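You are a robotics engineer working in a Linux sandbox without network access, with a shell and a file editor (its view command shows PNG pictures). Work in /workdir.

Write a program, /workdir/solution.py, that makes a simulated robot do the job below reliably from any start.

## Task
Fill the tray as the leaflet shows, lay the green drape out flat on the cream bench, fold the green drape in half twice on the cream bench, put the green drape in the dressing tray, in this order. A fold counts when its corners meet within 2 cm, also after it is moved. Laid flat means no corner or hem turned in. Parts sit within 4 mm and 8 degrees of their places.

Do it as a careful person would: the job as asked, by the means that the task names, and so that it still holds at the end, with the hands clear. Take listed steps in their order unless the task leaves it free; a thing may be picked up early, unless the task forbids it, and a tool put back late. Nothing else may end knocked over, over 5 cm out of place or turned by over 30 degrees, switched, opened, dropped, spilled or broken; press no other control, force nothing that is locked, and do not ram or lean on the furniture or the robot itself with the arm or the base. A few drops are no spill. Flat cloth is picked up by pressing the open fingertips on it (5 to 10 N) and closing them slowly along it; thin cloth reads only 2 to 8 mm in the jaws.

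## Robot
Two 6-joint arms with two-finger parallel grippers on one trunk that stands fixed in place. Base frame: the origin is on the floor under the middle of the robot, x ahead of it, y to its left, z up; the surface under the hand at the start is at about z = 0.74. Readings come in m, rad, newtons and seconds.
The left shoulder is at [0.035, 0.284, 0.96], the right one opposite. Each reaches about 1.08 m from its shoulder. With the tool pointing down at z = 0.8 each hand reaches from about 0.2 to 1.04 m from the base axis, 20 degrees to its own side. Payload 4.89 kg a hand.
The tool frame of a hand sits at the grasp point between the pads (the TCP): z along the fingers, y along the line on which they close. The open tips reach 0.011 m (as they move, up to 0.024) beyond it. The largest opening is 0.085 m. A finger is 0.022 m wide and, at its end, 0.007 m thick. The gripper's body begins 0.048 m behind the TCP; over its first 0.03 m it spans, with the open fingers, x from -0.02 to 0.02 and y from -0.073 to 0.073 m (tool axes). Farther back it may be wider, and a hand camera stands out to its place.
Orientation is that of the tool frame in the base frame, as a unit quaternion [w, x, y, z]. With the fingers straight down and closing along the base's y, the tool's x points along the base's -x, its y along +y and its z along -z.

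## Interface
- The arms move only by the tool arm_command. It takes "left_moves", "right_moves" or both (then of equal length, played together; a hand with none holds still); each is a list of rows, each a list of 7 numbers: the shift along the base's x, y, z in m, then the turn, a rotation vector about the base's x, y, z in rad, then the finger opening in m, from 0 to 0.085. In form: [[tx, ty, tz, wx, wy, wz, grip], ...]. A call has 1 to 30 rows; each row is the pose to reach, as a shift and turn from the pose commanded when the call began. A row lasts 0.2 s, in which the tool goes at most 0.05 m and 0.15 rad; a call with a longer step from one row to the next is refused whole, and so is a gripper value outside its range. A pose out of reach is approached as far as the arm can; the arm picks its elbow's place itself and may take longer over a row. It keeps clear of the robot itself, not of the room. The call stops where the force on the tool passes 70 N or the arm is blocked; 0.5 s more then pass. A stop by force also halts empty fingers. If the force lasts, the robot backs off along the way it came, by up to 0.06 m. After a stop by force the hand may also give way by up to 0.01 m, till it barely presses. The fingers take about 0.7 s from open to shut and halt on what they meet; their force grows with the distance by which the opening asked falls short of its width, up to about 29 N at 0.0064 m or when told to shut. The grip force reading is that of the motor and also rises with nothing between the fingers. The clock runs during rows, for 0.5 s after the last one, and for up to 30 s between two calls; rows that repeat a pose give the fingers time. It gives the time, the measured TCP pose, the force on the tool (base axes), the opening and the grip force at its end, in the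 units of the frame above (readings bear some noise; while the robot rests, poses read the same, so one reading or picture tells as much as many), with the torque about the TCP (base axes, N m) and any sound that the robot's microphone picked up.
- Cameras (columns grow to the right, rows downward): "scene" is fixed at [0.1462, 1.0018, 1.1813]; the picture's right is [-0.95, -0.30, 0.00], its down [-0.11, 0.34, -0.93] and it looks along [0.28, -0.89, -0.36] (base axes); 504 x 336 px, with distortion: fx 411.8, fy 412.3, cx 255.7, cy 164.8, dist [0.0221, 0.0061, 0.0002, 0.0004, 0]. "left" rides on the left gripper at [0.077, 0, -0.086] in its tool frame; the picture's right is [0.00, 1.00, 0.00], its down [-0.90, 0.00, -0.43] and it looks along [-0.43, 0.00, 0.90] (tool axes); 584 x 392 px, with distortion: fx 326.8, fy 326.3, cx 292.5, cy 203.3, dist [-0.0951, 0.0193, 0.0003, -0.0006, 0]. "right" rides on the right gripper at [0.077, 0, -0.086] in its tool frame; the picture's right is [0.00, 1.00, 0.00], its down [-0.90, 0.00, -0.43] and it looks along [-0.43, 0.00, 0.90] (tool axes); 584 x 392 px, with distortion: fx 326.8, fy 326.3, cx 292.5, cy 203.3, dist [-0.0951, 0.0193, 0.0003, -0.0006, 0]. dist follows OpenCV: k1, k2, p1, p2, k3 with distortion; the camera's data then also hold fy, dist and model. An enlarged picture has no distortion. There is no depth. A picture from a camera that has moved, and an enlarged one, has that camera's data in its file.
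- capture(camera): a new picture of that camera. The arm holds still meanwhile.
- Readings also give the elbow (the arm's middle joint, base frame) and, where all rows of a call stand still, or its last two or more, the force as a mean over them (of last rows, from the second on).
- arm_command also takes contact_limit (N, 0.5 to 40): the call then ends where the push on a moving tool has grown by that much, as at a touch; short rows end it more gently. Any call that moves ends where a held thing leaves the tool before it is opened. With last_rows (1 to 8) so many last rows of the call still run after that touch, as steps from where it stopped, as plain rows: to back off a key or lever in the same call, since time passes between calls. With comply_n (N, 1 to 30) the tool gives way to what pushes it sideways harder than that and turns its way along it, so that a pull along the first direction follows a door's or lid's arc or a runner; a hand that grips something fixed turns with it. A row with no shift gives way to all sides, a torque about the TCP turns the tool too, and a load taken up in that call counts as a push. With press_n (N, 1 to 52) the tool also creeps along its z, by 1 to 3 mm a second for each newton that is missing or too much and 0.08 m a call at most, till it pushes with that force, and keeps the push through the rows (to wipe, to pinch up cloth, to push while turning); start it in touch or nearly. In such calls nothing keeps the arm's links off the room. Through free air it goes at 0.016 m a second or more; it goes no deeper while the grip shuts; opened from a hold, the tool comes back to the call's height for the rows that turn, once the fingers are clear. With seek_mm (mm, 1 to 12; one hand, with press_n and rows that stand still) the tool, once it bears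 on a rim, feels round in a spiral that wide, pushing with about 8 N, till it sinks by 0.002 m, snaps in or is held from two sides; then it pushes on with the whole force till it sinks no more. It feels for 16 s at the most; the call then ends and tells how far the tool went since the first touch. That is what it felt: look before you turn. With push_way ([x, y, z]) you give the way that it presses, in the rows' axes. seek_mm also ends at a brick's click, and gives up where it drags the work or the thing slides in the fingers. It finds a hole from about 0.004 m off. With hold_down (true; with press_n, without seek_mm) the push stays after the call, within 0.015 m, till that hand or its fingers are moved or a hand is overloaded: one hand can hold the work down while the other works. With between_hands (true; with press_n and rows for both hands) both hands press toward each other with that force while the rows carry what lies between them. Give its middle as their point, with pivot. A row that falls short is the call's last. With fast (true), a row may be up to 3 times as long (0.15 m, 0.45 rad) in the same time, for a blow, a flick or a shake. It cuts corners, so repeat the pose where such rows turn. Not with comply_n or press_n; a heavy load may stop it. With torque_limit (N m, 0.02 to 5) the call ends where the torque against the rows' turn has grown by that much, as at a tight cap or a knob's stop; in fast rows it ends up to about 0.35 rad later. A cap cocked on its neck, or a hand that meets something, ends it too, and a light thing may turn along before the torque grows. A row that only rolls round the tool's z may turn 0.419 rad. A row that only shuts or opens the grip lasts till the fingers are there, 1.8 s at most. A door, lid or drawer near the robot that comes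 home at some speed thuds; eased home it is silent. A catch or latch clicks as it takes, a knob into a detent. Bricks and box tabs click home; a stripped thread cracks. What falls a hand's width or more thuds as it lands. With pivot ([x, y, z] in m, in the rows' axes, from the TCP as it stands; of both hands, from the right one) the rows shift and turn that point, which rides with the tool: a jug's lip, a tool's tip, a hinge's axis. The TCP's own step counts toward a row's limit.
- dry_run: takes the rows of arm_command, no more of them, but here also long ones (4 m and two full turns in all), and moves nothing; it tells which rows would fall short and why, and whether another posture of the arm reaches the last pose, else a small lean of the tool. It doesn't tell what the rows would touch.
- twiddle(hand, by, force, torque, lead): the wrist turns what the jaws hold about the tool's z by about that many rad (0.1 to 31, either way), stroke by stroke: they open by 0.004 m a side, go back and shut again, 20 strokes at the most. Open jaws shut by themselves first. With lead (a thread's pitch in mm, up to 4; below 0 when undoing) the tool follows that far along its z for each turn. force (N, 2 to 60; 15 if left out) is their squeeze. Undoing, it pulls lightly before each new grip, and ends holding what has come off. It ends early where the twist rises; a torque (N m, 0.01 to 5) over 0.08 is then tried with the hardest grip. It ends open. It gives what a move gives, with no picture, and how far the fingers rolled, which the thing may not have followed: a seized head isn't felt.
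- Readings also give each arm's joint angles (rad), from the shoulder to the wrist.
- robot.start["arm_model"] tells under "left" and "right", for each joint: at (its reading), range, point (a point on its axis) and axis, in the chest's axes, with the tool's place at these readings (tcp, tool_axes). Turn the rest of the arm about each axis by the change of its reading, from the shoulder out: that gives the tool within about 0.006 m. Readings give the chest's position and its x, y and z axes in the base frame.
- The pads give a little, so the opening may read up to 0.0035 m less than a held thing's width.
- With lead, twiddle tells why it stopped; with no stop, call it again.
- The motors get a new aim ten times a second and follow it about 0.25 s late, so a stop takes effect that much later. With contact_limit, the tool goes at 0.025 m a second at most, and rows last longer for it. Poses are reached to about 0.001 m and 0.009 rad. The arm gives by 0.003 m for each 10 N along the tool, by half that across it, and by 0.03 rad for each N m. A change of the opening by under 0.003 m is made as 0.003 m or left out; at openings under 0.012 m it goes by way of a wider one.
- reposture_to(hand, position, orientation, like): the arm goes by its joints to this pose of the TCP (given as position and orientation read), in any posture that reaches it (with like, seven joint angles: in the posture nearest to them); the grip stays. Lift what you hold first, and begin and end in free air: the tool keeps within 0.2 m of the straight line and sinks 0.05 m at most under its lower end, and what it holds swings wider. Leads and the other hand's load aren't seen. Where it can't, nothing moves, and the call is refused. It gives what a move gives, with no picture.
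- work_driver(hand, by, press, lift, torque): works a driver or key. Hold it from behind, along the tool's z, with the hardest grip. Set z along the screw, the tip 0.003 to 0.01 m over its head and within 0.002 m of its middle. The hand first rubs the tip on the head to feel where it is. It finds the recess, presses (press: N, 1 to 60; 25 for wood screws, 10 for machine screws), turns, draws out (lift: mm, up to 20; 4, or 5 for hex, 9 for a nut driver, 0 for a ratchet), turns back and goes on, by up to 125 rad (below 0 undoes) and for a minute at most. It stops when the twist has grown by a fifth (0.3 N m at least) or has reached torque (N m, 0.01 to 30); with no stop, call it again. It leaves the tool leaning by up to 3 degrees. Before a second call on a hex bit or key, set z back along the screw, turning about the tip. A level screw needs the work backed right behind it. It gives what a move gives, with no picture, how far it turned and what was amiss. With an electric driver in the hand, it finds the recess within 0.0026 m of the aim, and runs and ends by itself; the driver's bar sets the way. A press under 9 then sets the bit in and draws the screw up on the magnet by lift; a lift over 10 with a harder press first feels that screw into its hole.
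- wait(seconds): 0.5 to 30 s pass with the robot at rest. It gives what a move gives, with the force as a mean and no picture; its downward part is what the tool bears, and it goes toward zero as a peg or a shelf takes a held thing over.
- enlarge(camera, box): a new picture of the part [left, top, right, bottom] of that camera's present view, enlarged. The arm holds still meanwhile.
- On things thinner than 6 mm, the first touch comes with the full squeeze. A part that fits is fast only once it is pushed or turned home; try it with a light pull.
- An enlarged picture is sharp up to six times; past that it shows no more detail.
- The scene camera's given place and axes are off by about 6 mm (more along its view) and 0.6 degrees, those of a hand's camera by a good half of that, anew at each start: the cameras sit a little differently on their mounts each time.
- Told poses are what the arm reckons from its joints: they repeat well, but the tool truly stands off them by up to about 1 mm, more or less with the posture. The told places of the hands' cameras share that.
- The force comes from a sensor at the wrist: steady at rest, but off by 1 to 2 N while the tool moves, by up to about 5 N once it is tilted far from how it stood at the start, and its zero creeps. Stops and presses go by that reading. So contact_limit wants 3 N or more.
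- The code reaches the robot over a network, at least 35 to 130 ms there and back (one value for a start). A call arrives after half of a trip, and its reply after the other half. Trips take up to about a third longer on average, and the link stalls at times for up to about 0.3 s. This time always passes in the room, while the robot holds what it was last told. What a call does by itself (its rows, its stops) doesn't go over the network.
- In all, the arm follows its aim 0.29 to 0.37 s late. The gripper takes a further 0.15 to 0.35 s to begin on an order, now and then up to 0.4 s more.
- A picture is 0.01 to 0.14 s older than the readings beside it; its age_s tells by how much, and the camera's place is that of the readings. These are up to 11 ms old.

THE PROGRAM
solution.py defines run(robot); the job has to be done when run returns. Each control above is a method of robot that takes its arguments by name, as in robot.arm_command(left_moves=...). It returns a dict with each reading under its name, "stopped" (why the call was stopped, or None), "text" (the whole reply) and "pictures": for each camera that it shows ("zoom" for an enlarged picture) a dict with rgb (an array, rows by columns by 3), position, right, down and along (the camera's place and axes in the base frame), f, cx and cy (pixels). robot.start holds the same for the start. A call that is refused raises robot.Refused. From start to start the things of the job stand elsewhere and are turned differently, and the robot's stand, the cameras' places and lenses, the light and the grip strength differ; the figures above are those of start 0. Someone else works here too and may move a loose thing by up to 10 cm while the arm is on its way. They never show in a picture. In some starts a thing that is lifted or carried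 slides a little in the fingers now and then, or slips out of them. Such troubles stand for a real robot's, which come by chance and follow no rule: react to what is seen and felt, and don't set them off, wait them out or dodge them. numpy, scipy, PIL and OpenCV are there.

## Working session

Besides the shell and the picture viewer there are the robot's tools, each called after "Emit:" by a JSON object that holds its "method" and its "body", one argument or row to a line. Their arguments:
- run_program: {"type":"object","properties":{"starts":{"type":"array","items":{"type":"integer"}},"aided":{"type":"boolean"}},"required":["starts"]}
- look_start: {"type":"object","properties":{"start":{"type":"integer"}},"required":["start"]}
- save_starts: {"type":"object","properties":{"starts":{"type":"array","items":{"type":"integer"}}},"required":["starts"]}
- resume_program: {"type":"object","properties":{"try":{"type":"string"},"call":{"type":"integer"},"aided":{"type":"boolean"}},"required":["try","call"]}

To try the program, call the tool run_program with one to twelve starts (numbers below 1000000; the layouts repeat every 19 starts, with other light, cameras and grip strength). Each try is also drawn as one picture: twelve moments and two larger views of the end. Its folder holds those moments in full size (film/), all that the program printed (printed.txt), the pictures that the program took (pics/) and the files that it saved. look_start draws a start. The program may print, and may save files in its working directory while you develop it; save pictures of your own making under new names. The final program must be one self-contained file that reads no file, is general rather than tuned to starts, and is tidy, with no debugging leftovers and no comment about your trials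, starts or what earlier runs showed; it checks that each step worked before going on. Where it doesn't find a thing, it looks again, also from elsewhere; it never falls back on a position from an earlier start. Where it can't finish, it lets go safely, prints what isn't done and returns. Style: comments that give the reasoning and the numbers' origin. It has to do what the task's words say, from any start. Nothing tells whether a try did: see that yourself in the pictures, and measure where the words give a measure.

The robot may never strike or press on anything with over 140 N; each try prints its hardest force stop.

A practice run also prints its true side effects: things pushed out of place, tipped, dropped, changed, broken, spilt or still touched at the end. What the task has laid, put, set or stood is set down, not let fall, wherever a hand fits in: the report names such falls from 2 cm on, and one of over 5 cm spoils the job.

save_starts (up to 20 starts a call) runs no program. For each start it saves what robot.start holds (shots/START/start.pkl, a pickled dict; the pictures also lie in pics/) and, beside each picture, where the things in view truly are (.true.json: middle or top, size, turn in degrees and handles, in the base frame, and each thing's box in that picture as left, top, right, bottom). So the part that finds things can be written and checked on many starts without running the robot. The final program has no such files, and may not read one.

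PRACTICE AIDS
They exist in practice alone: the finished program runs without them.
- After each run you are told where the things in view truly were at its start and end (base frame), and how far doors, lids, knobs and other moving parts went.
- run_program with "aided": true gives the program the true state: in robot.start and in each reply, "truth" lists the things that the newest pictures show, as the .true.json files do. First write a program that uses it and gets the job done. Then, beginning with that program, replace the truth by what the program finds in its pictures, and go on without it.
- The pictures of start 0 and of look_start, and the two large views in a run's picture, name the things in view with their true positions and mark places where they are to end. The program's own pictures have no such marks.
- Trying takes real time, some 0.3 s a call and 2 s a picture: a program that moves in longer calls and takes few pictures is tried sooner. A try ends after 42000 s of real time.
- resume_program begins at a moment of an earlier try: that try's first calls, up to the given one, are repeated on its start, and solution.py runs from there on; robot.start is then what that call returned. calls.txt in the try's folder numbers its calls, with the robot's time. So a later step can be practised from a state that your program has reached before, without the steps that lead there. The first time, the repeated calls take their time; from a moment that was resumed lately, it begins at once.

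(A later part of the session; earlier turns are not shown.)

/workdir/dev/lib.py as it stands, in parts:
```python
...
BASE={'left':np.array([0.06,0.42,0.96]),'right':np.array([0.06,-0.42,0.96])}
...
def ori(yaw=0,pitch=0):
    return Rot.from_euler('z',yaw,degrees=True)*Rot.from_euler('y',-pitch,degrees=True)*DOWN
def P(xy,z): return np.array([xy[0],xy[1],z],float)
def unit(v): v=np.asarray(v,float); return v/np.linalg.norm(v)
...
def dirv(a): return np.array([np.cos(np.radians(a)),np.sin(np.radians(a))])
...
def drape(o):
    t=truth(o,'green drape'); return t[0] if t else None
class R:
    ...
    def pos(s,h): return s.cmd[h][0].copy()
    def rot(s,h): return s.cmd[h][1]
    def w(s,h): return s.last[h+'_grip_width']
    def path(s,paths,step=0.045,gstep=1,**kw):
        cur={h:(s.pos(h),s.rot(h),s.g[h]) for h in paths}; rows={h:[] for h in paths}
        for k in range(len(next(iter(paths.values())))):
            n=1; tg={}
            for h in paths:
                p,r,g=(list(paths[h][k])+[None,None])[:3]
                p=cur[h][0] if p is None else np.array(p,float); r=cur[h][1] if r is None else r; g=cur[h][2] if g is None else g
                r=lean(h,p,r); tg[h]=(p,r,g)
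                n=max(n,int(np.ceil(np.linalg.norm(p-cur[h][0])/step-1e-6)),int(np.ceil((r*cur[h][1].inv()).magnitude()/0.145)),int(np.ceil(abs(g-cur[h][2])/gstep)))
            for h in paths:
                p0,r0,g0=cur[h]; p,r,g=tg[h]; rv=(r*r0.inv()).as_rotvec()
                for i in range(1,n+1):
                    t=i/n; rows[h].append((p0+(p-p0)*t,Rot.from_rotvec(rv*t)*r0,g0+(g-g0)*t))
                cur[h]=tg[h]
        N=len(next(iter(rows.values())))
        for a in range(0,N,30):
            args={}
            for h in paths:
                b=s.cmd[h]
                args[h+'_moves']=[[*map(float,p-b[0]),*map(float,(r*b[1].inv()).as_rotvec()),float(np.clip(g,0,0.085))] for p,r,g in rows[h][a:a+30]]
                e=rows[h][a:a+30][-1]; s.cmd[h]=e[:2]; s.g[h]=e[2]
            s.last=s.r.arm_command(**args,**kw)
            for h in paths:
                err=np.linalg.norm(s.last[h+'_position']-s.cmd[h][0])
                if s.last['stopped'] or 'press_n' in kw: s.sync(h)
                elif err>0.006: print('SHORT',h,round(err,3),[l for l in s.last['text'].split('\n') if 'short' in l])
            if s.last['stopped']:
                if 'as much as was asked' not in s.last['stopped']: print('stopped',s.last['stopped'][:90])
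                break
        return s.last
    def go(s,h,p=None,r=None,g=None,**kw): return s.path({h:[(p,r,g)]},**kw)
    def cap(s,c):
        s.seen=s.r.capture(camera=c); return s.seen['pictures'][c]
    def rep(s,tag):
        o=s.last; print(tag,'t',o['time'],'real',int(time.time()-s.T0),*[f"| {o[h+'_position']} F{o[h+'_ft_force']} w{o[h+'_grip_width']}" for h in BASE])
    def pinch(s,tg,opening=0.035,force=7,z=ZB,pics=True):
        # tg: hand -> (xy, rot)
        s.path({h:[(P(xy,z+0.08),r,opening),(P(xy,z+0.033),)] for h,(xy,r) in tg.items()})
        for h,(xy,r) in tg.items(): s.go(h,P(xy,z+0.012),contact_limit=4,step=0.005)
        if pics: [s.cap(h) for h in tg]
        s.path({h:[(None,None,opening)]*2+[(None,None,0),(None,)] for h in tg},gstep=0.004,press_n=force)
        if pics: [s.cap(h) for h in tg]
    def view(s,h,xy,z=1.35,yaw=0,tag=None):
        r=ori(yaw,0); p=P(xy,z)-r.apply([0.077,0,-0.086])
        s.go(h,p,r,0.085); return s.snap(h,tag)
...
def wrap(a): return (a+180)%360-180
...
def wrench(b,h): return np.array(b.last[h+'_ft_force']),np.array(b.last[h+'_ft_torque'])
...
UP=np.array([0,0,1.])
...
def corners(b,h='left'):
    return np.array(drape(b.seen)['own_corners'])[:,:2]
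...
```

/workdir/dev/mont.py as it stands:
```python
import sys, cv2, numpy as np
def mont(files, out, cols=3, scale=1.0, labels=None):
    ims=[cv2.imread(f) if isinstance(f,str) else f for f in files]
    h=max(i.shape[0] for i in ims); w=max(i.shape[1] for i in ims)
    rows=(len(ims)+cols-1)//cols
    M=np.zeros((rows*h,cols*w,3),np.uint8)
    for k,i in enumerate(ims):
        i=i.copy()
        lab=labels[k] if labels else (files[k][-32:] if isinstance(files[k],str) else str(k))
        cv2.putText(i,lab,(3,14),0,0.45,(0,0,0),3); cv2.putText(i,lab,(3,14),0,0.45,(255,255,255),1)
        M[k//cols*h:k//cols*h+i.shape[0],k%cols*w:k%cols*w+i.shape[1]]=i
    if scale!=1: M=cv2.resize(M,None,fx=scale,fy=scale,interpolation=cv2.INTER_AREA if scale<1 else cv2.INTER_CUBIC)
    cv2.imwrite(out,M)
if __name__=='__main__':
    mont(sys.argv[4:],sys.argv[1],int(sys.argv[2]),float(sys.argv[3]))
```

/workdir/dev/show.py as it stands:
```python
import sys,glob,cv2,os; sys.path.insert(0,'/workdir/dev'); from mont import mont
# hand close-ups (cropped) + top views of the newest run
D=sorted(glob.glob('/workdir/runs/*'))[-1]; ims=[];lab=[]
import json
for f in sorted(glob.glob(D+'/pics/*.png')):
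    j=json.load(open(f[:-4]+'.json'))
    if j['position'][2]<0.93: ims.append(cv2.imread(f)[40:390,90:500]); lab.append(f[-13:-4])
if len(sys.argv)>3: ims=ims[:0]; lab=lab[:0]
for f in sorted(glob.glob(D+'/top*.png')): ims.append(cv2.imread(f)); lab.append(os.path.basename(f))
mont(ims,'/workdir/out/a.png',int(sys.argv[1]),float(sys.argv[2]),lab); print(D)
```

```bash
cd /workdir; cat >> dev/lib.py <<'E'
def pinch5(b,tg,opening=0.046,force=8,rows=12,level=3,pics=False,zs=ZB):
    # tg: hand -> (xy, yaw, pitch): exact orientation
    ps={}
    for h,(xy,y,t) in tg.items():
        r=ori(y,t); ps[h]=(P(xy,ZB)-r.apply([0.011*np.sign(t),0,0.023]),r,y,t)
    o=(zs-ZB)*UP; log={h:[] for h in tg}
    b.path({h:[(p+o+0.05*UP,r,opening),(p+o+0.008*UP,),(None,)] for h,(p,r,y,t) in ps.items()}); W0={h:wrench(b,h) for h in tg}
    for k in range(level+1):
        b.path({h:[(None,)]*(4 if k==0 else 2) for h in tg},press_n=force,push_way=[0,0,-1]); fix={}
        for h in tg:
            F,T=wrench(b,h); F=F-W0[h][0]; T=T-W0[h][1]; r=b.rot(h)
            ax=unit(np.cross(r.apply([0,1,0]),UP)); lever=(T@ax-np.cross(r.apply([0,0,0.023]),F*[1,1,0])@ax)/max(F[2],1)
            log[h].append('%.0fN/%d'%(F[2],lever*1000))
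            if abs(lever)>0.3*opening:
                s=np.sign(lever); q=Rot.from_rotvec(ax*s*np.radians(1.3)); piv=b.pos(h)+r.apply([0,s*(opening/2+0.003),0.023])
                fix[h]=[(piv+q.apply(b.pos(h)-piv)+0.0005*UP,q*r)]
        if not fix or k==level: break
        b.path(fix)
    t0=b.last['time']
    if pics: [b.cap(h) for h in tg]
    b.path({h:[(None,None,g) for g in np.linspace(opening,0,rows+1)[1:]]+[(None,)]*2 for h in tg},press_n=force,push_way=[0,0,-1])
    if pics: [b.cap(h) for h in tg]
    print('  pinch',{h:(round(v[2]),v[3],log[h],b.w(h)) for h,v in ps.items()},'close %.1f s'%(b.last['time']-t0),'t',b.last['time'],'real',int(time.time()-b.T0))
def tipat(xy,z,yaw,pitch):
    # pose whose lowest fingertip edge is at (xy,z)
    r=ori(yaw,pitch); return P(xy,z)-r.apply([0.011*np.clip(pitch/10,-1,1),0,0.023]),r
E
cat > dev/e9.py <<'E'
def run(robot):
    b=R(robot); b.c=np.array([0.823,0.021]); front=b.c[0]-0.365; cy=b.c[1]
    b.view('left',[front+0.04,cy+0.26],1.3,tag='begin'); c=corners(b)
    FL,FR,NL,NR=c[1],c[0],c[2],c[3]; e=unit(FL-FR); n=np.array([e[1],-e[0]])
    pl=FL-0.032*e-0.013*n; pr=FR+0.032*e-0.008*n
    pinch5(b,{'left':(pl,-170,0),'right':(pr,0,16)},pics=True)
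    tl=NL-0.036*e; tr=NR+0.036*e
    def way(p,t,yaw,p0,p1,short):
        t=t+short*n; return [tipat(p+(t-p)*f,ZB+z,yaw,p0+(p1-p0)*g) for f,z,g in ((0.08,0.04,0),(0.35,0.13,0.3),(0.6,0.13,0.7),(0.93,0.035,1),(1,0.012,1))]
    b.path({'left':way(pl,tl,-170,0,-60,0.025),'right':way(pr,tr,0,16,16,0.045)},step=0.035); b.rep('over')
    b.cap('left'); b.cap('right')
    b.path({h:[(None,None,0.05)] for h in BASE},gstep=0.017)
    b.cap('left'); b.cap('right')
    b.path({h:[(b.pos(h)+[0,0,0.06],)] for h in BASE})
    b.cap('left'); b.cap('right')
    b.go('right',[0.5,-0.15,1.0],ori(0)); b.go('left',[0.55,0.35,1.05],ori(-90))
    b.view('left',[front+0.04,cy+0.26],1.3,tag='fold1'); b.rep('end')
E
cat dev/lib.py dev/e9.py > solution.py
```

```text
(no output)
```

Emit:
{"method": "resume_program", "body": {
  "try": "012_start8",
  "call": 74,
  "aided": true
}}

```text
start 8: the program ran to its end; ended at 189 s after 28 calls; force stops 0; side effects: none; picture: runs/013_start8/film.png
truly, at the start (base frame, m): steel gallipot middle [0.563, 0.042, 0.76], turned 68.0 degrees; steel gallipot middle [0.539, -0.19, 0.76], turned 112.0 degrees; small iodine vial middle [0.552, -0.042, 0.779], turned -107.0 degrees; small spirit vial middle [0.534, -0.306, 0.779], turned 164.0 degrees; capped suture tube middle [0.499, -0.391, 0.778], turned -130.0 degrees; green drape middle [0.751, 0.179, 0.759], its own corners [[0.721, 0.19, 0.741], [0.663, 0.083, 0.741], [0.805, 0.194, 0.741], [0.801, 0.321, 0.741]], 26% lying open; cream bench top [0.823, 0.021, 0.74], turned -90.0 degrees; dressing tray top [0.723, -0.164, 0.744], turned -90.0 degrees; dressing tray middle [0.723, -0.224, 0.751], turned -90.0 degrees; leaflet middle [0.986, -0.192, 0.873], turned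 -94.0 degrees
truly, at the end (base frame, m): steel gallipot middle [0.714, -0.338, 0.764], turned 70.0 degrees; steel gallipot middle [0.539, -0.19, 0.76], turned 112.0 degrees; small iodine vial middle [0.804, -0.33, 0.783], turned -107.0 degrees; small spirit vial middle [0.534, -0.306, 0.779], turned 164.0 degrees; capped suture tube middle [0.499, -0.391, 0.778], turned -130.0 degrees; green drape middle [0.666, 0.261, 0.741], its own corners [[0.862, 0.061, 0.741], [0.85, 0.45, 0.759], [0.47, 0.449, 0.741], [0.468, 0.067, 0.744]], 100% lying open; cream bench top [0.823, 0.021, 0.74], turned -90.0 degrees; dressing tray top [0.723, -0.165, 0.744], turned -90.0 degrees; leaflet middle [0.986, -0.192, 0.873], turned -94.0 degrees; dressing tray middle [0.723, -0.225, 0.751], turned -90.0 degrees
  begin [[0.855, 0.056, 0.741], [0.85, 0.445, 0.758], [0.468, 0.443, 0.741], [0.464, 0.072, 0.743]] 0.98
SHORT left 0.049 ['left hand out of reach, approached as far as the arm can: row 21 (row 21: joint 6 at its end (1 is at the shoulder); short by 0.008 m and 0.07 rad)']
SHORT right 0.042 ['left hand out of reach, approached as far as the arm can: row 21 (row 21: joint 6 at its end (1 is at the shoulder); short by 0.008 m and 0.07 rad)']
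  pinch {'left': (-170, 0, ['0N/47', '1N/128', '1N/-13', '0N/55'], 0.0), 'right': (0, 16, ['0N/-95', '-0N/-105', '0N/-107', '-0N/-61'], 0.0)} close 9.4 s t 174.1 real 93
SHORT left 0.355 ['left hand out of reach, approached as far as the arm can: row 1 (row 1: joint 6 at its end (1 is at the shoulder); short by 0.022 m and 0.052 rad)']
SHORT right 0.325 ['left hand out of reach, approached as far as the arm can: row 1 (row 1: joint 6 at its end (1 is at the shoulder); short by 0.022 m and 0.052 rad)']
over t 175.3 real 103 | [0.8342, 0.4058, 0.7651] F[-1.2, -0.5, 7.1] w0.0 | [0.8371, 0.0885, 0.7812] F[-0.4, 0.6, -0.3] w0.0
SHORT left 0.356 []
SHORT right 0.325 []
SHORT left 0.354 []
SHORT right 0.325 []
SHORT right 0.325 []
SHORT left 0.354 []
SHORT left 0.354 []
  fold1 [[0.862, 0.061, 0.741], [0.85, 0.45, 0.759], [0.47, 0.449, 0.741], [0.468, 0.067, 0.744]] 1.0
end t 188.5 real 154 | [0.9285, 0.2806, 1.204] F[0.2, -0.8, -1.0] w0.0851 | [0.8242, -0.17, 1.0037] F[0.5, 0.1, -0.4] w0.0499
```

```bash
cd /workdir; rm -f out/a.png; ls runs/013_start8/pics | grep png; python3 dev/mont.py out/a.png 2 1 $(ls runs/013_start8/pics/*left.png | sed -n '2p;3p;5p;7p')
```

```text
097_left.png
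099_left.png
109_left.png
110_right.png
113_left.png
114_right.png
116_left.png
117_right.png
119_left.png
120_right.png
122_left.png
123_right.png
128_left.png
```

View /workdir/out/a.png

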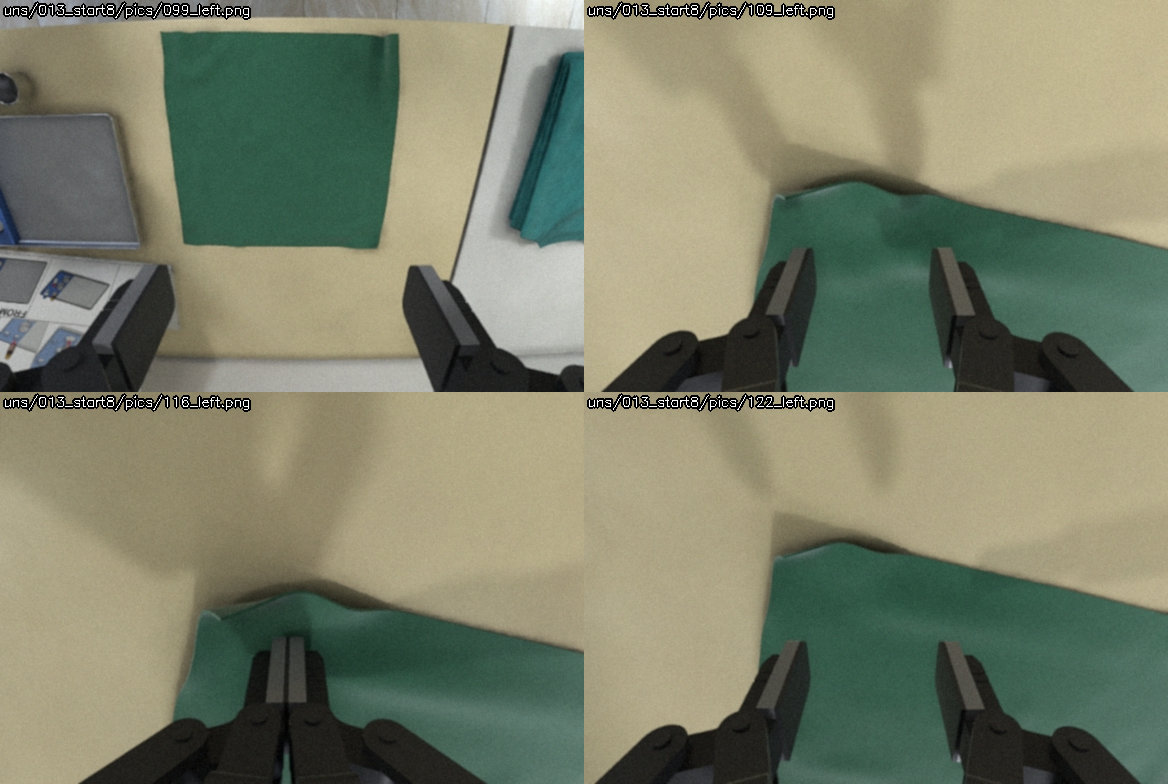

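```bash
cd /workdir; python3 - <<'E'
s=open('dev/lib.py').read()
s=s.replace("""                elif err>0.006: print('SHORT',h,round(err,3),[l for l in s.last['text'].split('\\n') if 'short' in l])""","""                elif err>0.012: raise RuntimeError(('SHORT',h,round(err,3),[l for l in s.last['text'].split('\\n') if 'short' in l]))""")
open('dev/lib.py','w').write(s)
s=open('dev/e9.py').read()
s=s.replace("    pinch5(b,{'left':(pl,-170,0)","    b.go('left',[0.75,0.4,0.95],ori(90))\n    pinch5(b,{'left':(pl,175,0)").replace("tl,-170","tl,175").replace("ori(-90)","ori(90)")
open('dev/e9.py','w').write(s)
E
cat dev/lib.py dev/e9.py > solution.py
```

```text
(no output)
```

Emit:
{"method": "resume_program", "body": {
  "try": "012_start8",
  "call": 74,
  "aided": true
}}

```text
start 8: the program crashed; ended at 178 s after 17 calls; force stops 0; side effects: drape is still touched; picture: runs/014_start8/film.png
truly, at the start (base frame, m): steel gallipot middle [0.563, 0.042, 0.76], turned 68.0 degrees; steel gallipot middle [0.539, -0.19, 0.76], turned 112.0 degrees; small iodine vial middle [0.552, -0.042, 0.779], turned -107.0 degrees; small spirit vial middle [0.534, -0.306, 0.779], turned 164.0 degrees; capped suture tube middle [0.499, -0.391, 0.778], turned -130.0 degrees; green drape middle [0.751, 0.179, 0.759], its own corners [[0.721, 0.19, 0.741], [0.663, 0.083, 0.741], [0.805, 0.194, 0.741], [0.801, 0.321, 0.741]], 26% lying open; cream bench top [0.823, 0.021, 0.74], turned -90.0 degrees; dressing tray top [0.723, -0.164, 0.744], turned -90.0 degrees; dressing tray middle [0.723, -0.224, 0.751], turned -90.0 degrees; leaflet middle [0.986, -0.192, 0.873], turned -94.0 degrees
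truly, at the end (base frame, m): steel gallipot middle [0.714, -0.338, 0.764], turned 70.0 degrees; small iodine vial middle [0.804, -0.33, 0.783], turned -107.0 degrees; green drape middle [0.568, 0.26, 0.749], its own corners [[0.545, 0.106, 0.751], [0.552, 0.43, 0.788], [0.465, 0.448, 0.741], [0.466, 0.069, 0.743]], 50% lying open; cream bench top [0.823, 0.021, 0.74], turned -90.0 degrees; dressing tray top [0.723, -0.165, 0.744], turned -90.0 degrees; dressing tray middle [0.723, -0.225, 0.751], turned -90.0 degrees
  begin [[0.855, 0.056, 0.741], [0.85, 0.445, 0.758], [0.468, 0.443, 0.741], [0.464, 0.072, 0.743]] 0.98
  pinch {'left': (175, 0, ['7N/22', '8N/-16', '7N/27', '9N/-21'], 0.0024), 'right': (0, 16, ['8N/15', '7N/-13', '9N/-20', '8N/19'], 0.0067)} close 9.4 s t 174.1 real 151
Traceback (most recent call last):
  File "solution.py", line 252, in run
    b.path({'left':way(pl,tl,175,0,-60,0.025),'right':way(pr,tr,0,16,16,0.045)},step=0.035); b.rep('over')
    ~~~~~~^^^^^^^^^^^^^^^^^^^^^^^^^^^^^^^^^^^^^^^^^^^^^^^^^^^^^^^^^^^^^^^^^^^^^^^^^^^^^^^^^
  File "solution.py", line 72, in path
    elif err>0.012: raise RuntimeError(('SHORT',h,round(err,3),[l for l in s.last['text'].split('\n') if 'short' in l]))
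                    ^^^^^^^^^^^^^^^^^^^^^^^^^^^^^^^^^^^^^^^^^^^^^^^^^^^^^^^^^^^^^^^^^^^^^^^^^^^^^^^^^^^^^^^^^^^^^^^^^^^^
RuntimeError: ('SHORT', 'left', np.float64(0.056), ["left hand out of reach, approached as far as the arm can: row 14 (row 14: the arm would meet the robot's body; short by 0.026 m and 0.052 rad)"])
```

```bash
cd /workdir; rm -f out/a.png; python3 dev/show.py 4 0.9
```

```text
/workdir/runs/014_start8
```

View /workdir/out/a.png

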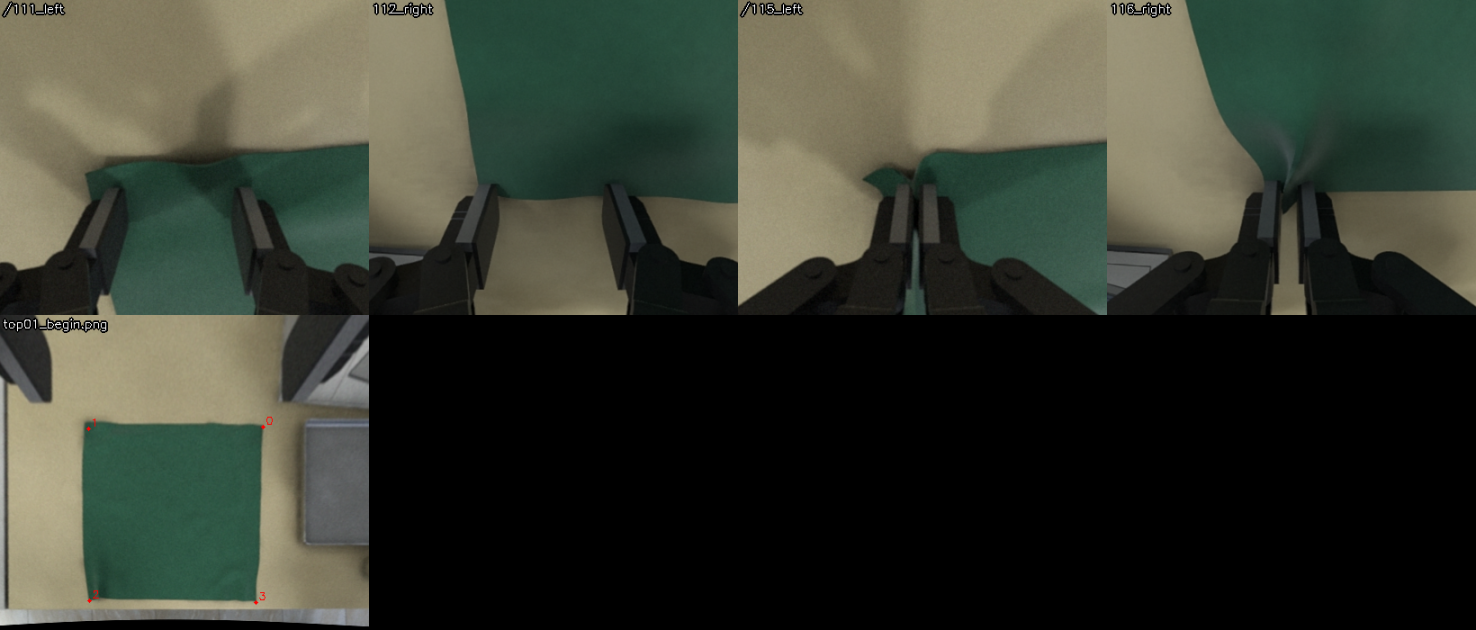

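```bash
cd /workdir; tail -3 runs/014_start8/calls.txt
cat >> dev/lib.py <<'E'
def dry(b,h,p,r):
    o=b.r.dry_run(**{h+'_moves':[[*map(float,p-b.pos(h)),*map(float,(r*b.rot(h).inv()).as_rotvec()),float(b.g[h])]]})
    return o['text']
E
cat > dev/e10.py <<'E'
def run(robot):
    b=R(robot); b.c=np.array([0.823,0.021]); front=b.c[0]-0.365; cy=b.c[1]; b.rep('begin'); b.g={'left':0,'right':0}
    tl=np.array([0.465+0.028,0.412]); tr=np.array([0.466+0.045,0.102])
    for t in (-55,-50,-45,-40,-35):
        tx=dry(b,'left',*tipat(tl,ZB+0.012,175,t)); print(t,tx[:300])
        if 'short by' not in tx: break
    b.path({'left':[tipat(tl+[0.02,0],ZB+0.04,175,t),tipat(tl,ZB+0.012,175,t)],'right':[tipat(tr+[0.02,0],ZB+0.035,0,16),tipat(tr,ZB+0.012,0,16)]},step=0.02); b.rep('over')
    b.cap('left'); b.cap('right'); print(drape(b.seen)['own_corners'])
    b.path({h:[(None,None,0.05)] for h in BASE},gstep=0.017)
    b.cap('left'); b.cap('right'); print(drape(b.seen)['own_corners'])
    b.path({h:[(b.pos(h)+[0,0,0.06],)] for h in BASE})
    b.cap('left'); b.cap('right'); print(drape(b.seen)['own_corners'])
    b.go('right',[0.5,-0.15,1.0],ori(0)); b.go('left',[0.6,0.35,1.05],ori(90))
    b.view('left',[front+0.04,cy+0.26],1.3,tag='fold1'); b.rep('end')
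E
cat dev/lib.py dev/e10.py > solution.py
```

```text
89 174.1 s capture
90 174.2 s capture
91 177.6 s arm_command
```

Emit:
{"method": "resume_program", "body": {
  "try": "014_start8",
  "call": 91,
  "aided": true
}}

```text
start 8: the program ran to its end; ended at 193 s after 17 calls; force stops 0; side effects: none; picture: runs/015_start8/film.png
truly, at the start (base frame, m): steel gallipot middle [0.563, 0.042, 0.76], turned 68.0 degrees; steel gallipot middle [0.539, -0.19, 0.76], turned 112.0 degrees; small iodine vial middle [0.552, -0.042, 0.779], turned -107.0 degrees; small spirit vial middle [0.534, -0.306, 0.779], turned 164.0 degrees; capped suture tube middle [0.499, -0.391, 0.778], turned -130.0 degrees; green drape middle [0.751, 0.179, 0.759], its own corners [[0.721, 0.19, 0.741], [0.663, 0.083, 0.741], [0.805, 0.194, 0.741], [0.801, 0.321, 0.741]], 26% lying open; cream bench top [0.823, 0.021, 0.74], turned -90.0 degrees; dressing tray top [0.723, -0.164, 0.744], turned -90.0 degrees; dressing tray middle [0.723, -0.224, 0.751], turned -90.0 degrees; leaflet middle [0.986, -0.192, 0.873], turned -94.0 degrees
truly, at the end (base frame, m): steel gallipot middle [0.714, -0.338, 0.764], turned 70.0 degrees; steel gallipot middle [0.539, -0.19, 0.76], turned 112.0 degrees; small iodine vial middle [0.804, -0.33, 0.783], turned -107.0 degrees; small spirit vial middle [0.534, -0.306, 0.779], turned 164.0 degrees; capped suture tube middle [0.499, -0.391, 0.778], turned -130.0 degrees; green drape middle [0.551, 0.263, 0.743], its own corners [[0.529, 0.077, 0.748], [0.539, 0.405, 0.752], [0.45, 0.454, 0.741], [0.466, 0.068, 0.745]], 47% lying open; cream bench top [0.823, 0.021, 0.74], turned -90.0 degrees; dressing tray top [0.723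, -0.165, 0.744], turned -90.0 degrees; dressing tray middle [0.723, -0.225, 0.751], turned -90.0 degrees
begin t 177.6 real 0 | [0.5224, 0.4125, 0.8085] F[-0.4, -7.6, -1.8] w0.0024 | [0.5371, 0.1047, 0.7951] F[0.2, 7.2, 0.8] w0.0024
-55 left hand would fall short: row 1 (row 1: the arm would meet the robot's body; short by 0.053 m and 0.035 rad; no clear posture reaches the last pose from here; it does with the tool turned by [0.157, -0.017, 0.209] rad about the base axes)
-50 left hand would fall short: row 1 (row 1: the arm would meet the robot's body; short by 0.05 m and 0.105 rad; no clear posture reaches the last pose from here; it does with the tool turned by [0.105, -0.192, 0.14] rad about the base axes)
-45 left hand would fall short: row 1 (row 1: the arm would meet the robot's body; short by 0.047 m and 0.192 rad; no clear posture reaches the last pose from here; it does with the tool turned by [0.122, -0.192, 0.122] rad about the base axes)
-40 every row is in reach
over t 179.5 real 16 | [0.4866, 0.4117, 0.7779] F[0.5, -7.3, 0.7] w0.0024 | [0.5152, 0.1024, 0.7771] F[-0.3, 7.4, 0.4] w0.0024
[[0.526, 0.113, 0.743], [0.51, 0.43, 0.749], [0.45, 0.454, 0.741], [0.466, 0.067, 0.745]]
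[[0.529, 0.077, 0.748], [0.54, 0.402, 0.75], [0.45, 0.454, 0.741], [0.466, 0.068, 0.745]]
[[0.529, 0.077, 0.748], [0.539, 0.405, 0.752], [0.45, 0.454, 0.741], [0.466, 0.068, 0.745]]
  fold1 [[0.529, 0.077, 0.748], [0.539, 0.405, 0.752], [0.45, 0.454, 0.741], [0.466, 0.068, 0.745]] 0.47
end t 193.3 real 72 | [0.5754, 0.2822, 1.2143] F[-1.4, 0.0, 0.6] w0.0851 | [0.4999, -0.152, 0.9993] F[0.6, 0.2, 0.0] w0.0504
```

```bash
cd /workdir; rm -f out/a.png; python3 dev/show.py 4 0.9
```

```text
/workdir/runs/015_start8
```

View /workdir/out/a.png

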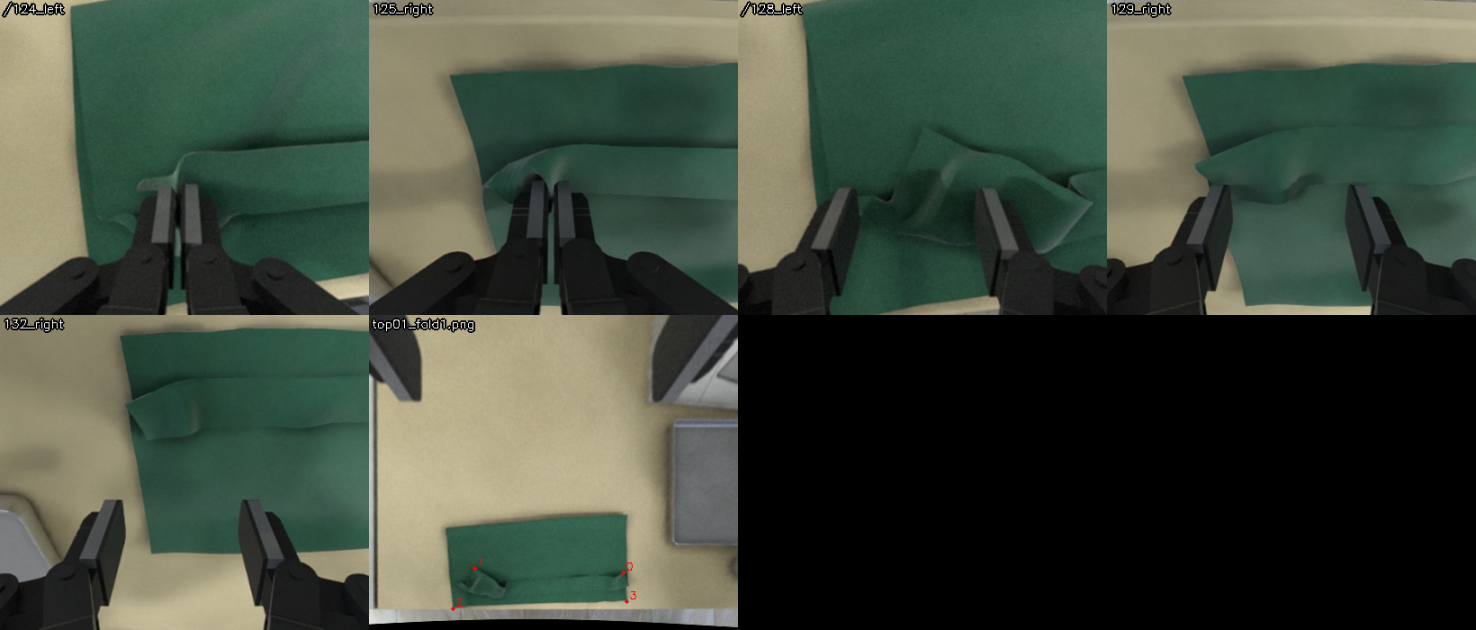

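```bash
cd /workdir
python3 - <<'E'
s=open('dev/lib.py').read()
i=s.index('def pinch5'); a,c=s[:i],s[i:]
c=c.replace("log={h:[] for h in tg}","log={h:[] for h in tg}; st={h:[1.0,0] for h in tg}")
c=c.replace("s=np.sign(lever); q=Rot.from_rotvec(ax*s*np.radians(1.3))","s=np.sign(lever); st[h]=[st[h][0]*(0.5 if s==-st[h][1] else 1),s]; q=Rot.from_rotvec(ax*s*np.radians(st[h][0]))").replace("0.3*opening","0.22*opening")
open('dev/lib.py','w').write(a+c)
E
cat > dev/e11.py <<'E'
def fold_lay(b,starts,yaws,d,L=0.196,travel=0.26,zend=0.034):
    b.path({h:[(P(b.pos(h),ZB+L+0.035),),(P(starts[h],ZB+L+0.035),),(None,),(None,)] for h in starts},step=0.03)
    b.cap('scene'); [b.cap(h) for h in starts]; print('hang',drape(b.seen)['own_corners'],[(b.w(h),b.last[h+'_ft_force']) for h in starts])
    prof=[(0.04,L),(0.10,L-0.04),(travel-0.03,zend+0.015),(travel,zend)]
    b.path({h:[(P(starts[h]+d*s,ZB+z),) for s,z in prof] for h in starts},step=0.03)
    [b.cap(h) for h in starts]
    b.path({h:[(None,None,0.05),(b.pos(h)+[0,0,0.06],)] for h in starts},gstep=0.017)
    [b.cap(h) for h in starts]
def run(robot):
    b=R(robot); b.c=np.array([0.823,0.021]); front=b.c[0]-0.365; cy=b.c[1]
    b.cap('left'); c=corners(b)
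    FL,FR,NL,NR=c[1],c[0],c[2],c[3]; ml=(FL+NL)/2; mr=(FR+NR)/2; e=unit(ml-mr)
    pinch5(b,{'left':(ml-0.016*e,-90,0),'right':(mr+0.016*e,90,0)},pics=True); print(drape(b.seen)['own_corners'])
    fold_lay(b,{h:np.array([front+0.03,b.pos(h)[1]]) for h in BASE},None,np.array([1,0]))
    b.go('right',[0.5,-0.15,1.0],ori(0))
    b.view('left',[front+0.08,cy+0.26],1.3,tag='fold1'); b.rep('fold1'); c=corners(b)
    m=c.mean(0)+[0.095,0]
    pinch5(b,{'left':(m,0,0)},pics=True,force=9); print(drape(b.seen)['own_corners'])
    fold_lay(b,{'left':np.array([front+0.15,cy+0.30])},None,np.array([0,-1]))
    b.view('left',[front+0.08,cy+0.26],1.3,tag='fold2'); b.rep('fold2')
E
cat dev/lib.py dev/e11.py > solution.py
```

```text
(no output)
```

Emit:
{"method": "resume_program", "body": {
  "try": "012_start8",
  "call": 74,
  "aided": true
}}

```text
start 8: the program ran to its end; ended at 206 s after 35 calls; force stops 0; side effects: none; picture: runs/016_start8/film.png
truly, at the start (base frame, m): steel gallipot middle [0.563, 0.042, 0.76], turned 68.0 degrees; steel gallipot middle [0.539, -0.19, 0.76], turned 112.0 degrees; small iodine vial middle [0.552, -0.042, 0.779], turned -107.0 degrees; small spirit vial middle [0.534, -0.306, 0.779], turned 164.0 degrees; capped suture tube middle [0.499, -0.391, 0.778], turned -130.0 degrees; green drape middle [0.751, 0.179, 0.759], its own corners [[0.721, 0.19, 0.741], [0.663, 0.083, 0.741], [0.805, 0.194, 0.741], [0.801, 0.321, 0.741]], 26% lying open; cream bench top [0.823, 0.021, 0.74], turned -90.0 degrees; dressing tray top [0.723, -0.164, 0.744], turned -90.0 degrees; dressing tray middle [0.723, -0.224, 0.751], turned -90.0 degrees; leaflet middle [0.986, -0.192, 0.873], turned -94.0 degrees
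truly, at the end (base frame, m): steel gallipot middle [0.714, -0.338, 0.764], turned 70.0 degrees; steel gallipot middle [0.539, -0.19, 0.76], turned 112.0 degrees; small iodine vial middle [0.804, -0.33, 0.783], turned -107.0 degrees; small spirit vial middle [0.534, -0.306, 0.779], turned 164.0 degrees; capped suture tube middle [0.499, -0.391, 0.778], turned -130.0 degrees; green drape middle [0.59, 0.149, 0.749], its own corners [[0.493, 0.219, 0.746], [0.526, 0.222, 0.776], [0.574, 0.263, 0.743], [0.496, 0.202, 0.741]], 23% lying open; cream bench top [0.823, 0.021, 0.74], turned -90.0 degrees; dressing tray top [0.723, -0.165, 0.744], turned -90.0 degrees; dressing tray middle [0.723, -0.225, 0.751], turned -90.0 degrees
  pinch {'left': (-90, 0, ['8N/0'], 0.0029), 'right': (90, 0, ['11N/8'], 0.0029)} close 9.6 s t 164.7 real 90
[[0.838, 0.056, 0.741], [0.831, 0.446, 0.758], [0.485, 0.454, 0.741], [0.483, 0.066, 0.745]]
hang [[0.465, 0.06, 0.762], [0.508, 0.434, 0.775], [0.479, 0.451, 0.76], [0.459, 0.066, 0.763]] [(0.0029, [-0.9, -0.2, -0.2]), (0.0029, [0.3, 0.2, -0.4])]
  fold1 [[0.571, 0.058, 0.742], [0.599, 0.421, 0.744], [0.564, 0.453, 0.741], [0.566, 0.062, 0.745]] 0.52
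fold1 t 180.6 real 212 | [0.6134, 0.2808, 1.2107] F[-0.8, 0.0, 0.5] w0.0851 | [0.4994, -0.1506, 0.9951] F[0.2, 0.3, -0.3] w0.0499
  pinch {'left': (0, 0, ['7N/6'], 0.0045)} close 8.6 s t 193.8 real 318
[[0.554, 0.089, 0.742], [0.6, 0.407, 0.744], [0.564, 0.433, 0.741], [0.55, 0.095, 0.745]]
hang [[0.527, 0.34, 0.776], [0.519, 0.328, 0.769], [0.563, 0.363, 0.749], [0.522, 0.322, 0.778]] [(0.0032, [-0.8, -0.5, 0.1])]
  fold2 [[0.493, 0.219, 0.746], [0.526, 0.222, 0.776], [0.574, 0.263, 0.743], [0.496, 0.202, 0.741]] 0.23
fold2 t 205.7 real 419 | [0.6139, 0.2808, 1.2093] F[-1.3, -0.5, 0.3] w0.0848 | [0.4995, -0.1507, 0.9951] F[-0.1, 0.1, -0.7] w0.0499
```

```bash
cd /workdir; rm -f out/a.png; python3 dev/show.py 5 0.8
```

```text
/workdir/runs/016_start8
```

View /workdir/out/a.png

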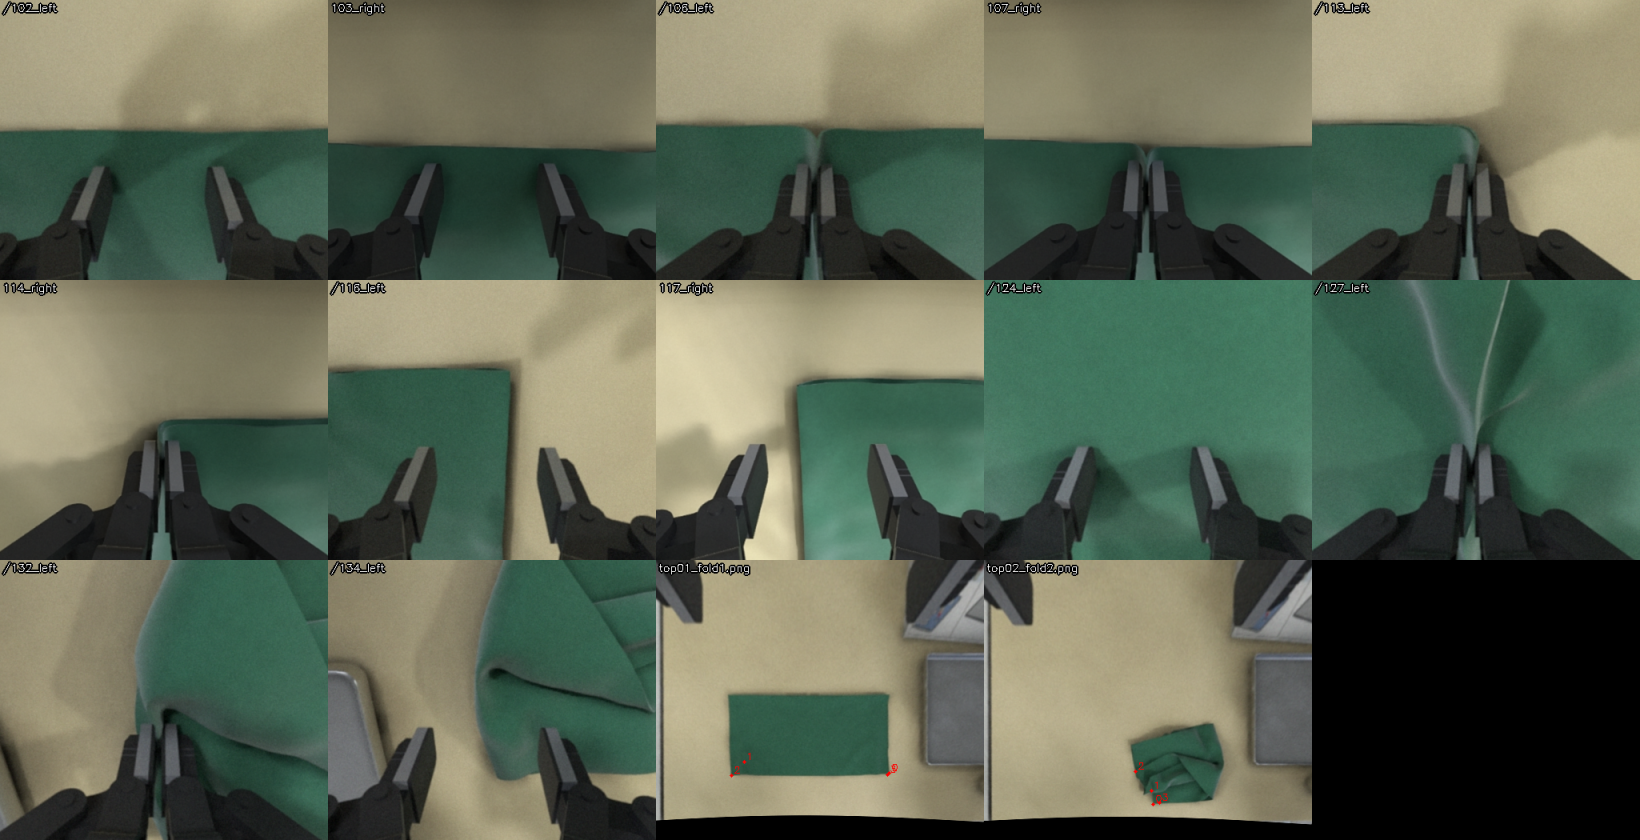

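```bash
cd /workdir; rm -f out/a.png; ls runs/016_start8/pics/*.png | xargs -n1 basename | tr '\n' ' '; python3 dev/mont.py out/a.png 3 1 runs/016_start8/pics/{109_scene,110_left,111_right}.png runs/016_start8/film/{10,11}*.png runs/016_start8/pics/120_left.png
```

```text
098_left.png 099_left.png 102_left.png 103_right.png 106_left.png 107_right.png 109_scene.png 110_left.png 111_right.png 113_left.png 114_right.png 116_left.png 117_right.png 121_left.png 124_left.png 127_left.png 129_scene.png 130_left.png 132_left.png 134_left.png 136_left.png [ WARN:0@0.042] global loadsave.cpp:275 findDecoder imread_('runs/016_start8/pics/120_left.png'): can't open/read file: check file path/integrity
Traceback (most recent call last):
  File "/workdir/dev/mont.py", line 15, in <module>
    mont(sys.argv[4:],sys.argv[1],int(sys.argv[2]),float(sys.argv[3]))
    ~~~~^^^^^^^^^^^^^^^^^^^^^^^^^^^^^^^^^^^^^^^^^^^^^^^^^^^^^^^^^^^^^^
  File "/workdir/dev/mont.py", line 4, in mont
    h=max(i.shape[0] for i in ims); w=max(i.shape[1] for i in ims)
  File "/workdir/dev/mont.py", line 4, in <genexpr>
    h=max(i.shape[0] for i in ims); w=max(i.shape[1] for i in ims)
          ^^^^^^^
AttributeError: 'NoneType' object has no attribute 'shape'
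```

View /workdir/out/a.png

```text
The path /workdir/out/a.png does not exist. Please provide a valid path.
```

```bash
cd /workdir; rm -f out/a.png; python3 dev/mont.py out/a.png 2 1.2 runs/016_start8/pics/{109_scene,110_left,111_right,121_left}.png
```

```text
(no output)
```

View /workdir/out/a.png

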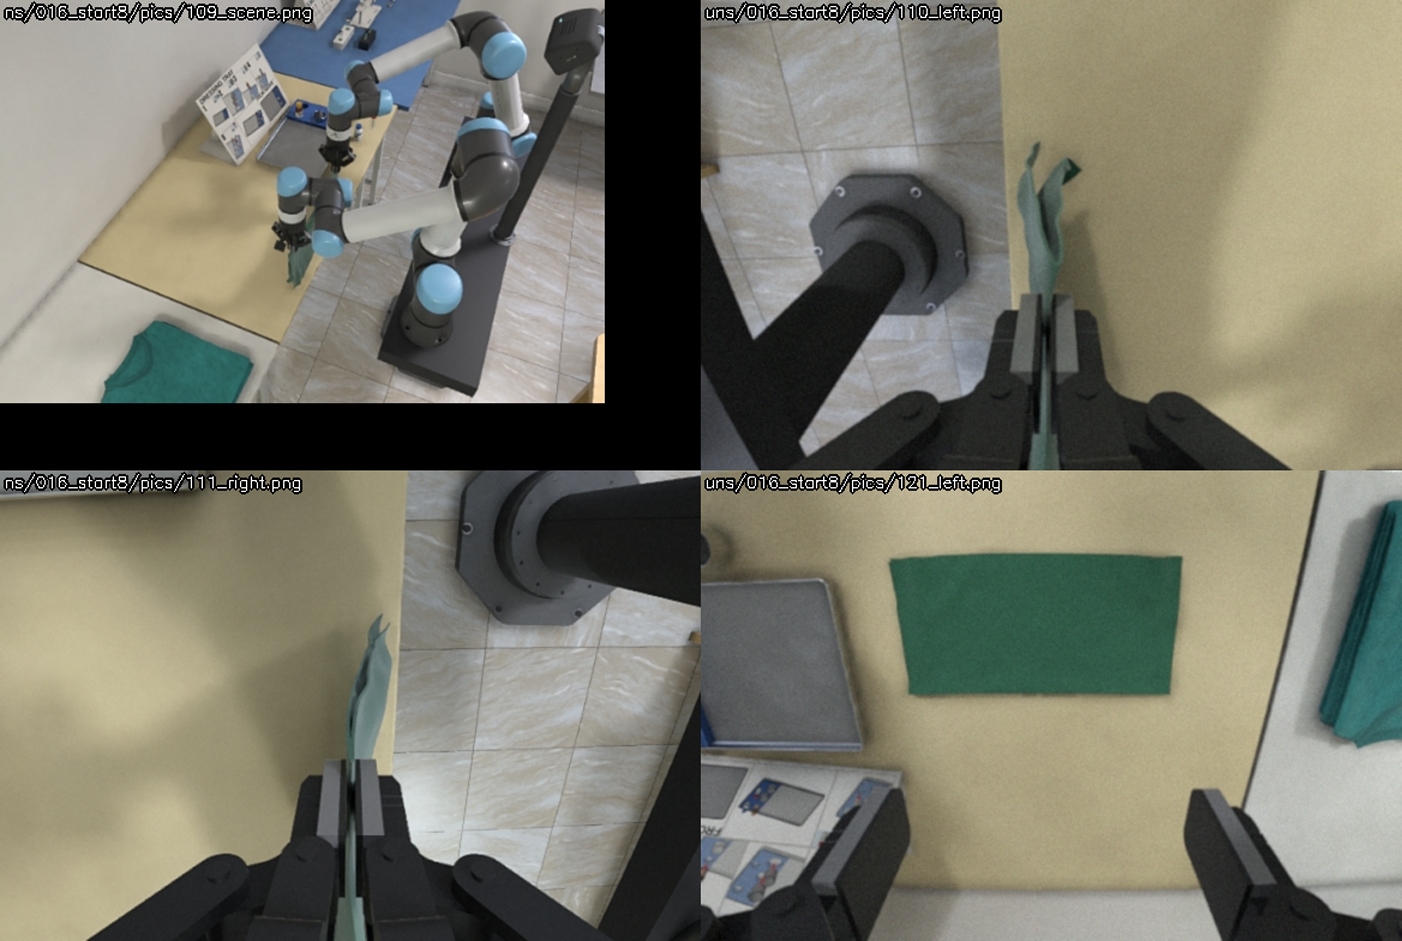

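```bash
cd /workdir
cat > dev/e12.py <<'E'
def dry2(b,tg):
    a={h+'_moves':[[*map(float,p-b.pos(h)),*map(float,(r*b.rot(h).inv()).as_rotvec()),0.06] for p,r in v] for h,v in tg.items()}
    t=b.r.dry_run(**a)['text']; return 'ok' if 'every row' in t and 'short' not in t else t[:150].replace('would fall short','')
def run(robot):
    b=R(robot); b.c=np.array([0.823,0.021]); front=b.c[0]-0.365; cy=b.c[1]
    b.path({'left':[([0.55,0.4,0.95],ori(-45))],'right':[([0.55,0.0,0.95],ori(45))]})
    for m in ([0.47,0.15],[0.47,0.3],[0.57,0.25],[0.67,0.3]):
      for a in (180,165,150,0,15,30):
        for t in (0,15):
            e=dirv(a); m=np.array(m); yl=wrap(a-180); yr=a
            tg={'left':[tipat(m+0.08*e+[0,0.05],0.85,yl,t),tipat(m+0.08*e,0.745,yl,t)],'right':[tipat(m-0.08*e-[0,0.05],0.85,yr,t),tipat(m-0.08*e,0.745,yr,t)]}
            r=dry2(b,tg); print(m,a,t,r)
            if r=='ok': break
    for x in (0.34,0.32,0.30):
      for y in (0.0,0.1):
        for z in (0.81,0.97,1.17):
          print(x,y,z,dry2(b,{'left':[(P([x,y+0.35],z),ori(-90))],'right':[(P([x,y],z),ori(90))]}),dry2(b,{'left':[(P([x,y+0.35],z),ori(0))],'right':[(P([x,y],z),ori(0))]}))
E
cat dev/lib.py dev/e12.py > solution.py
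```

```text
(no output)
```

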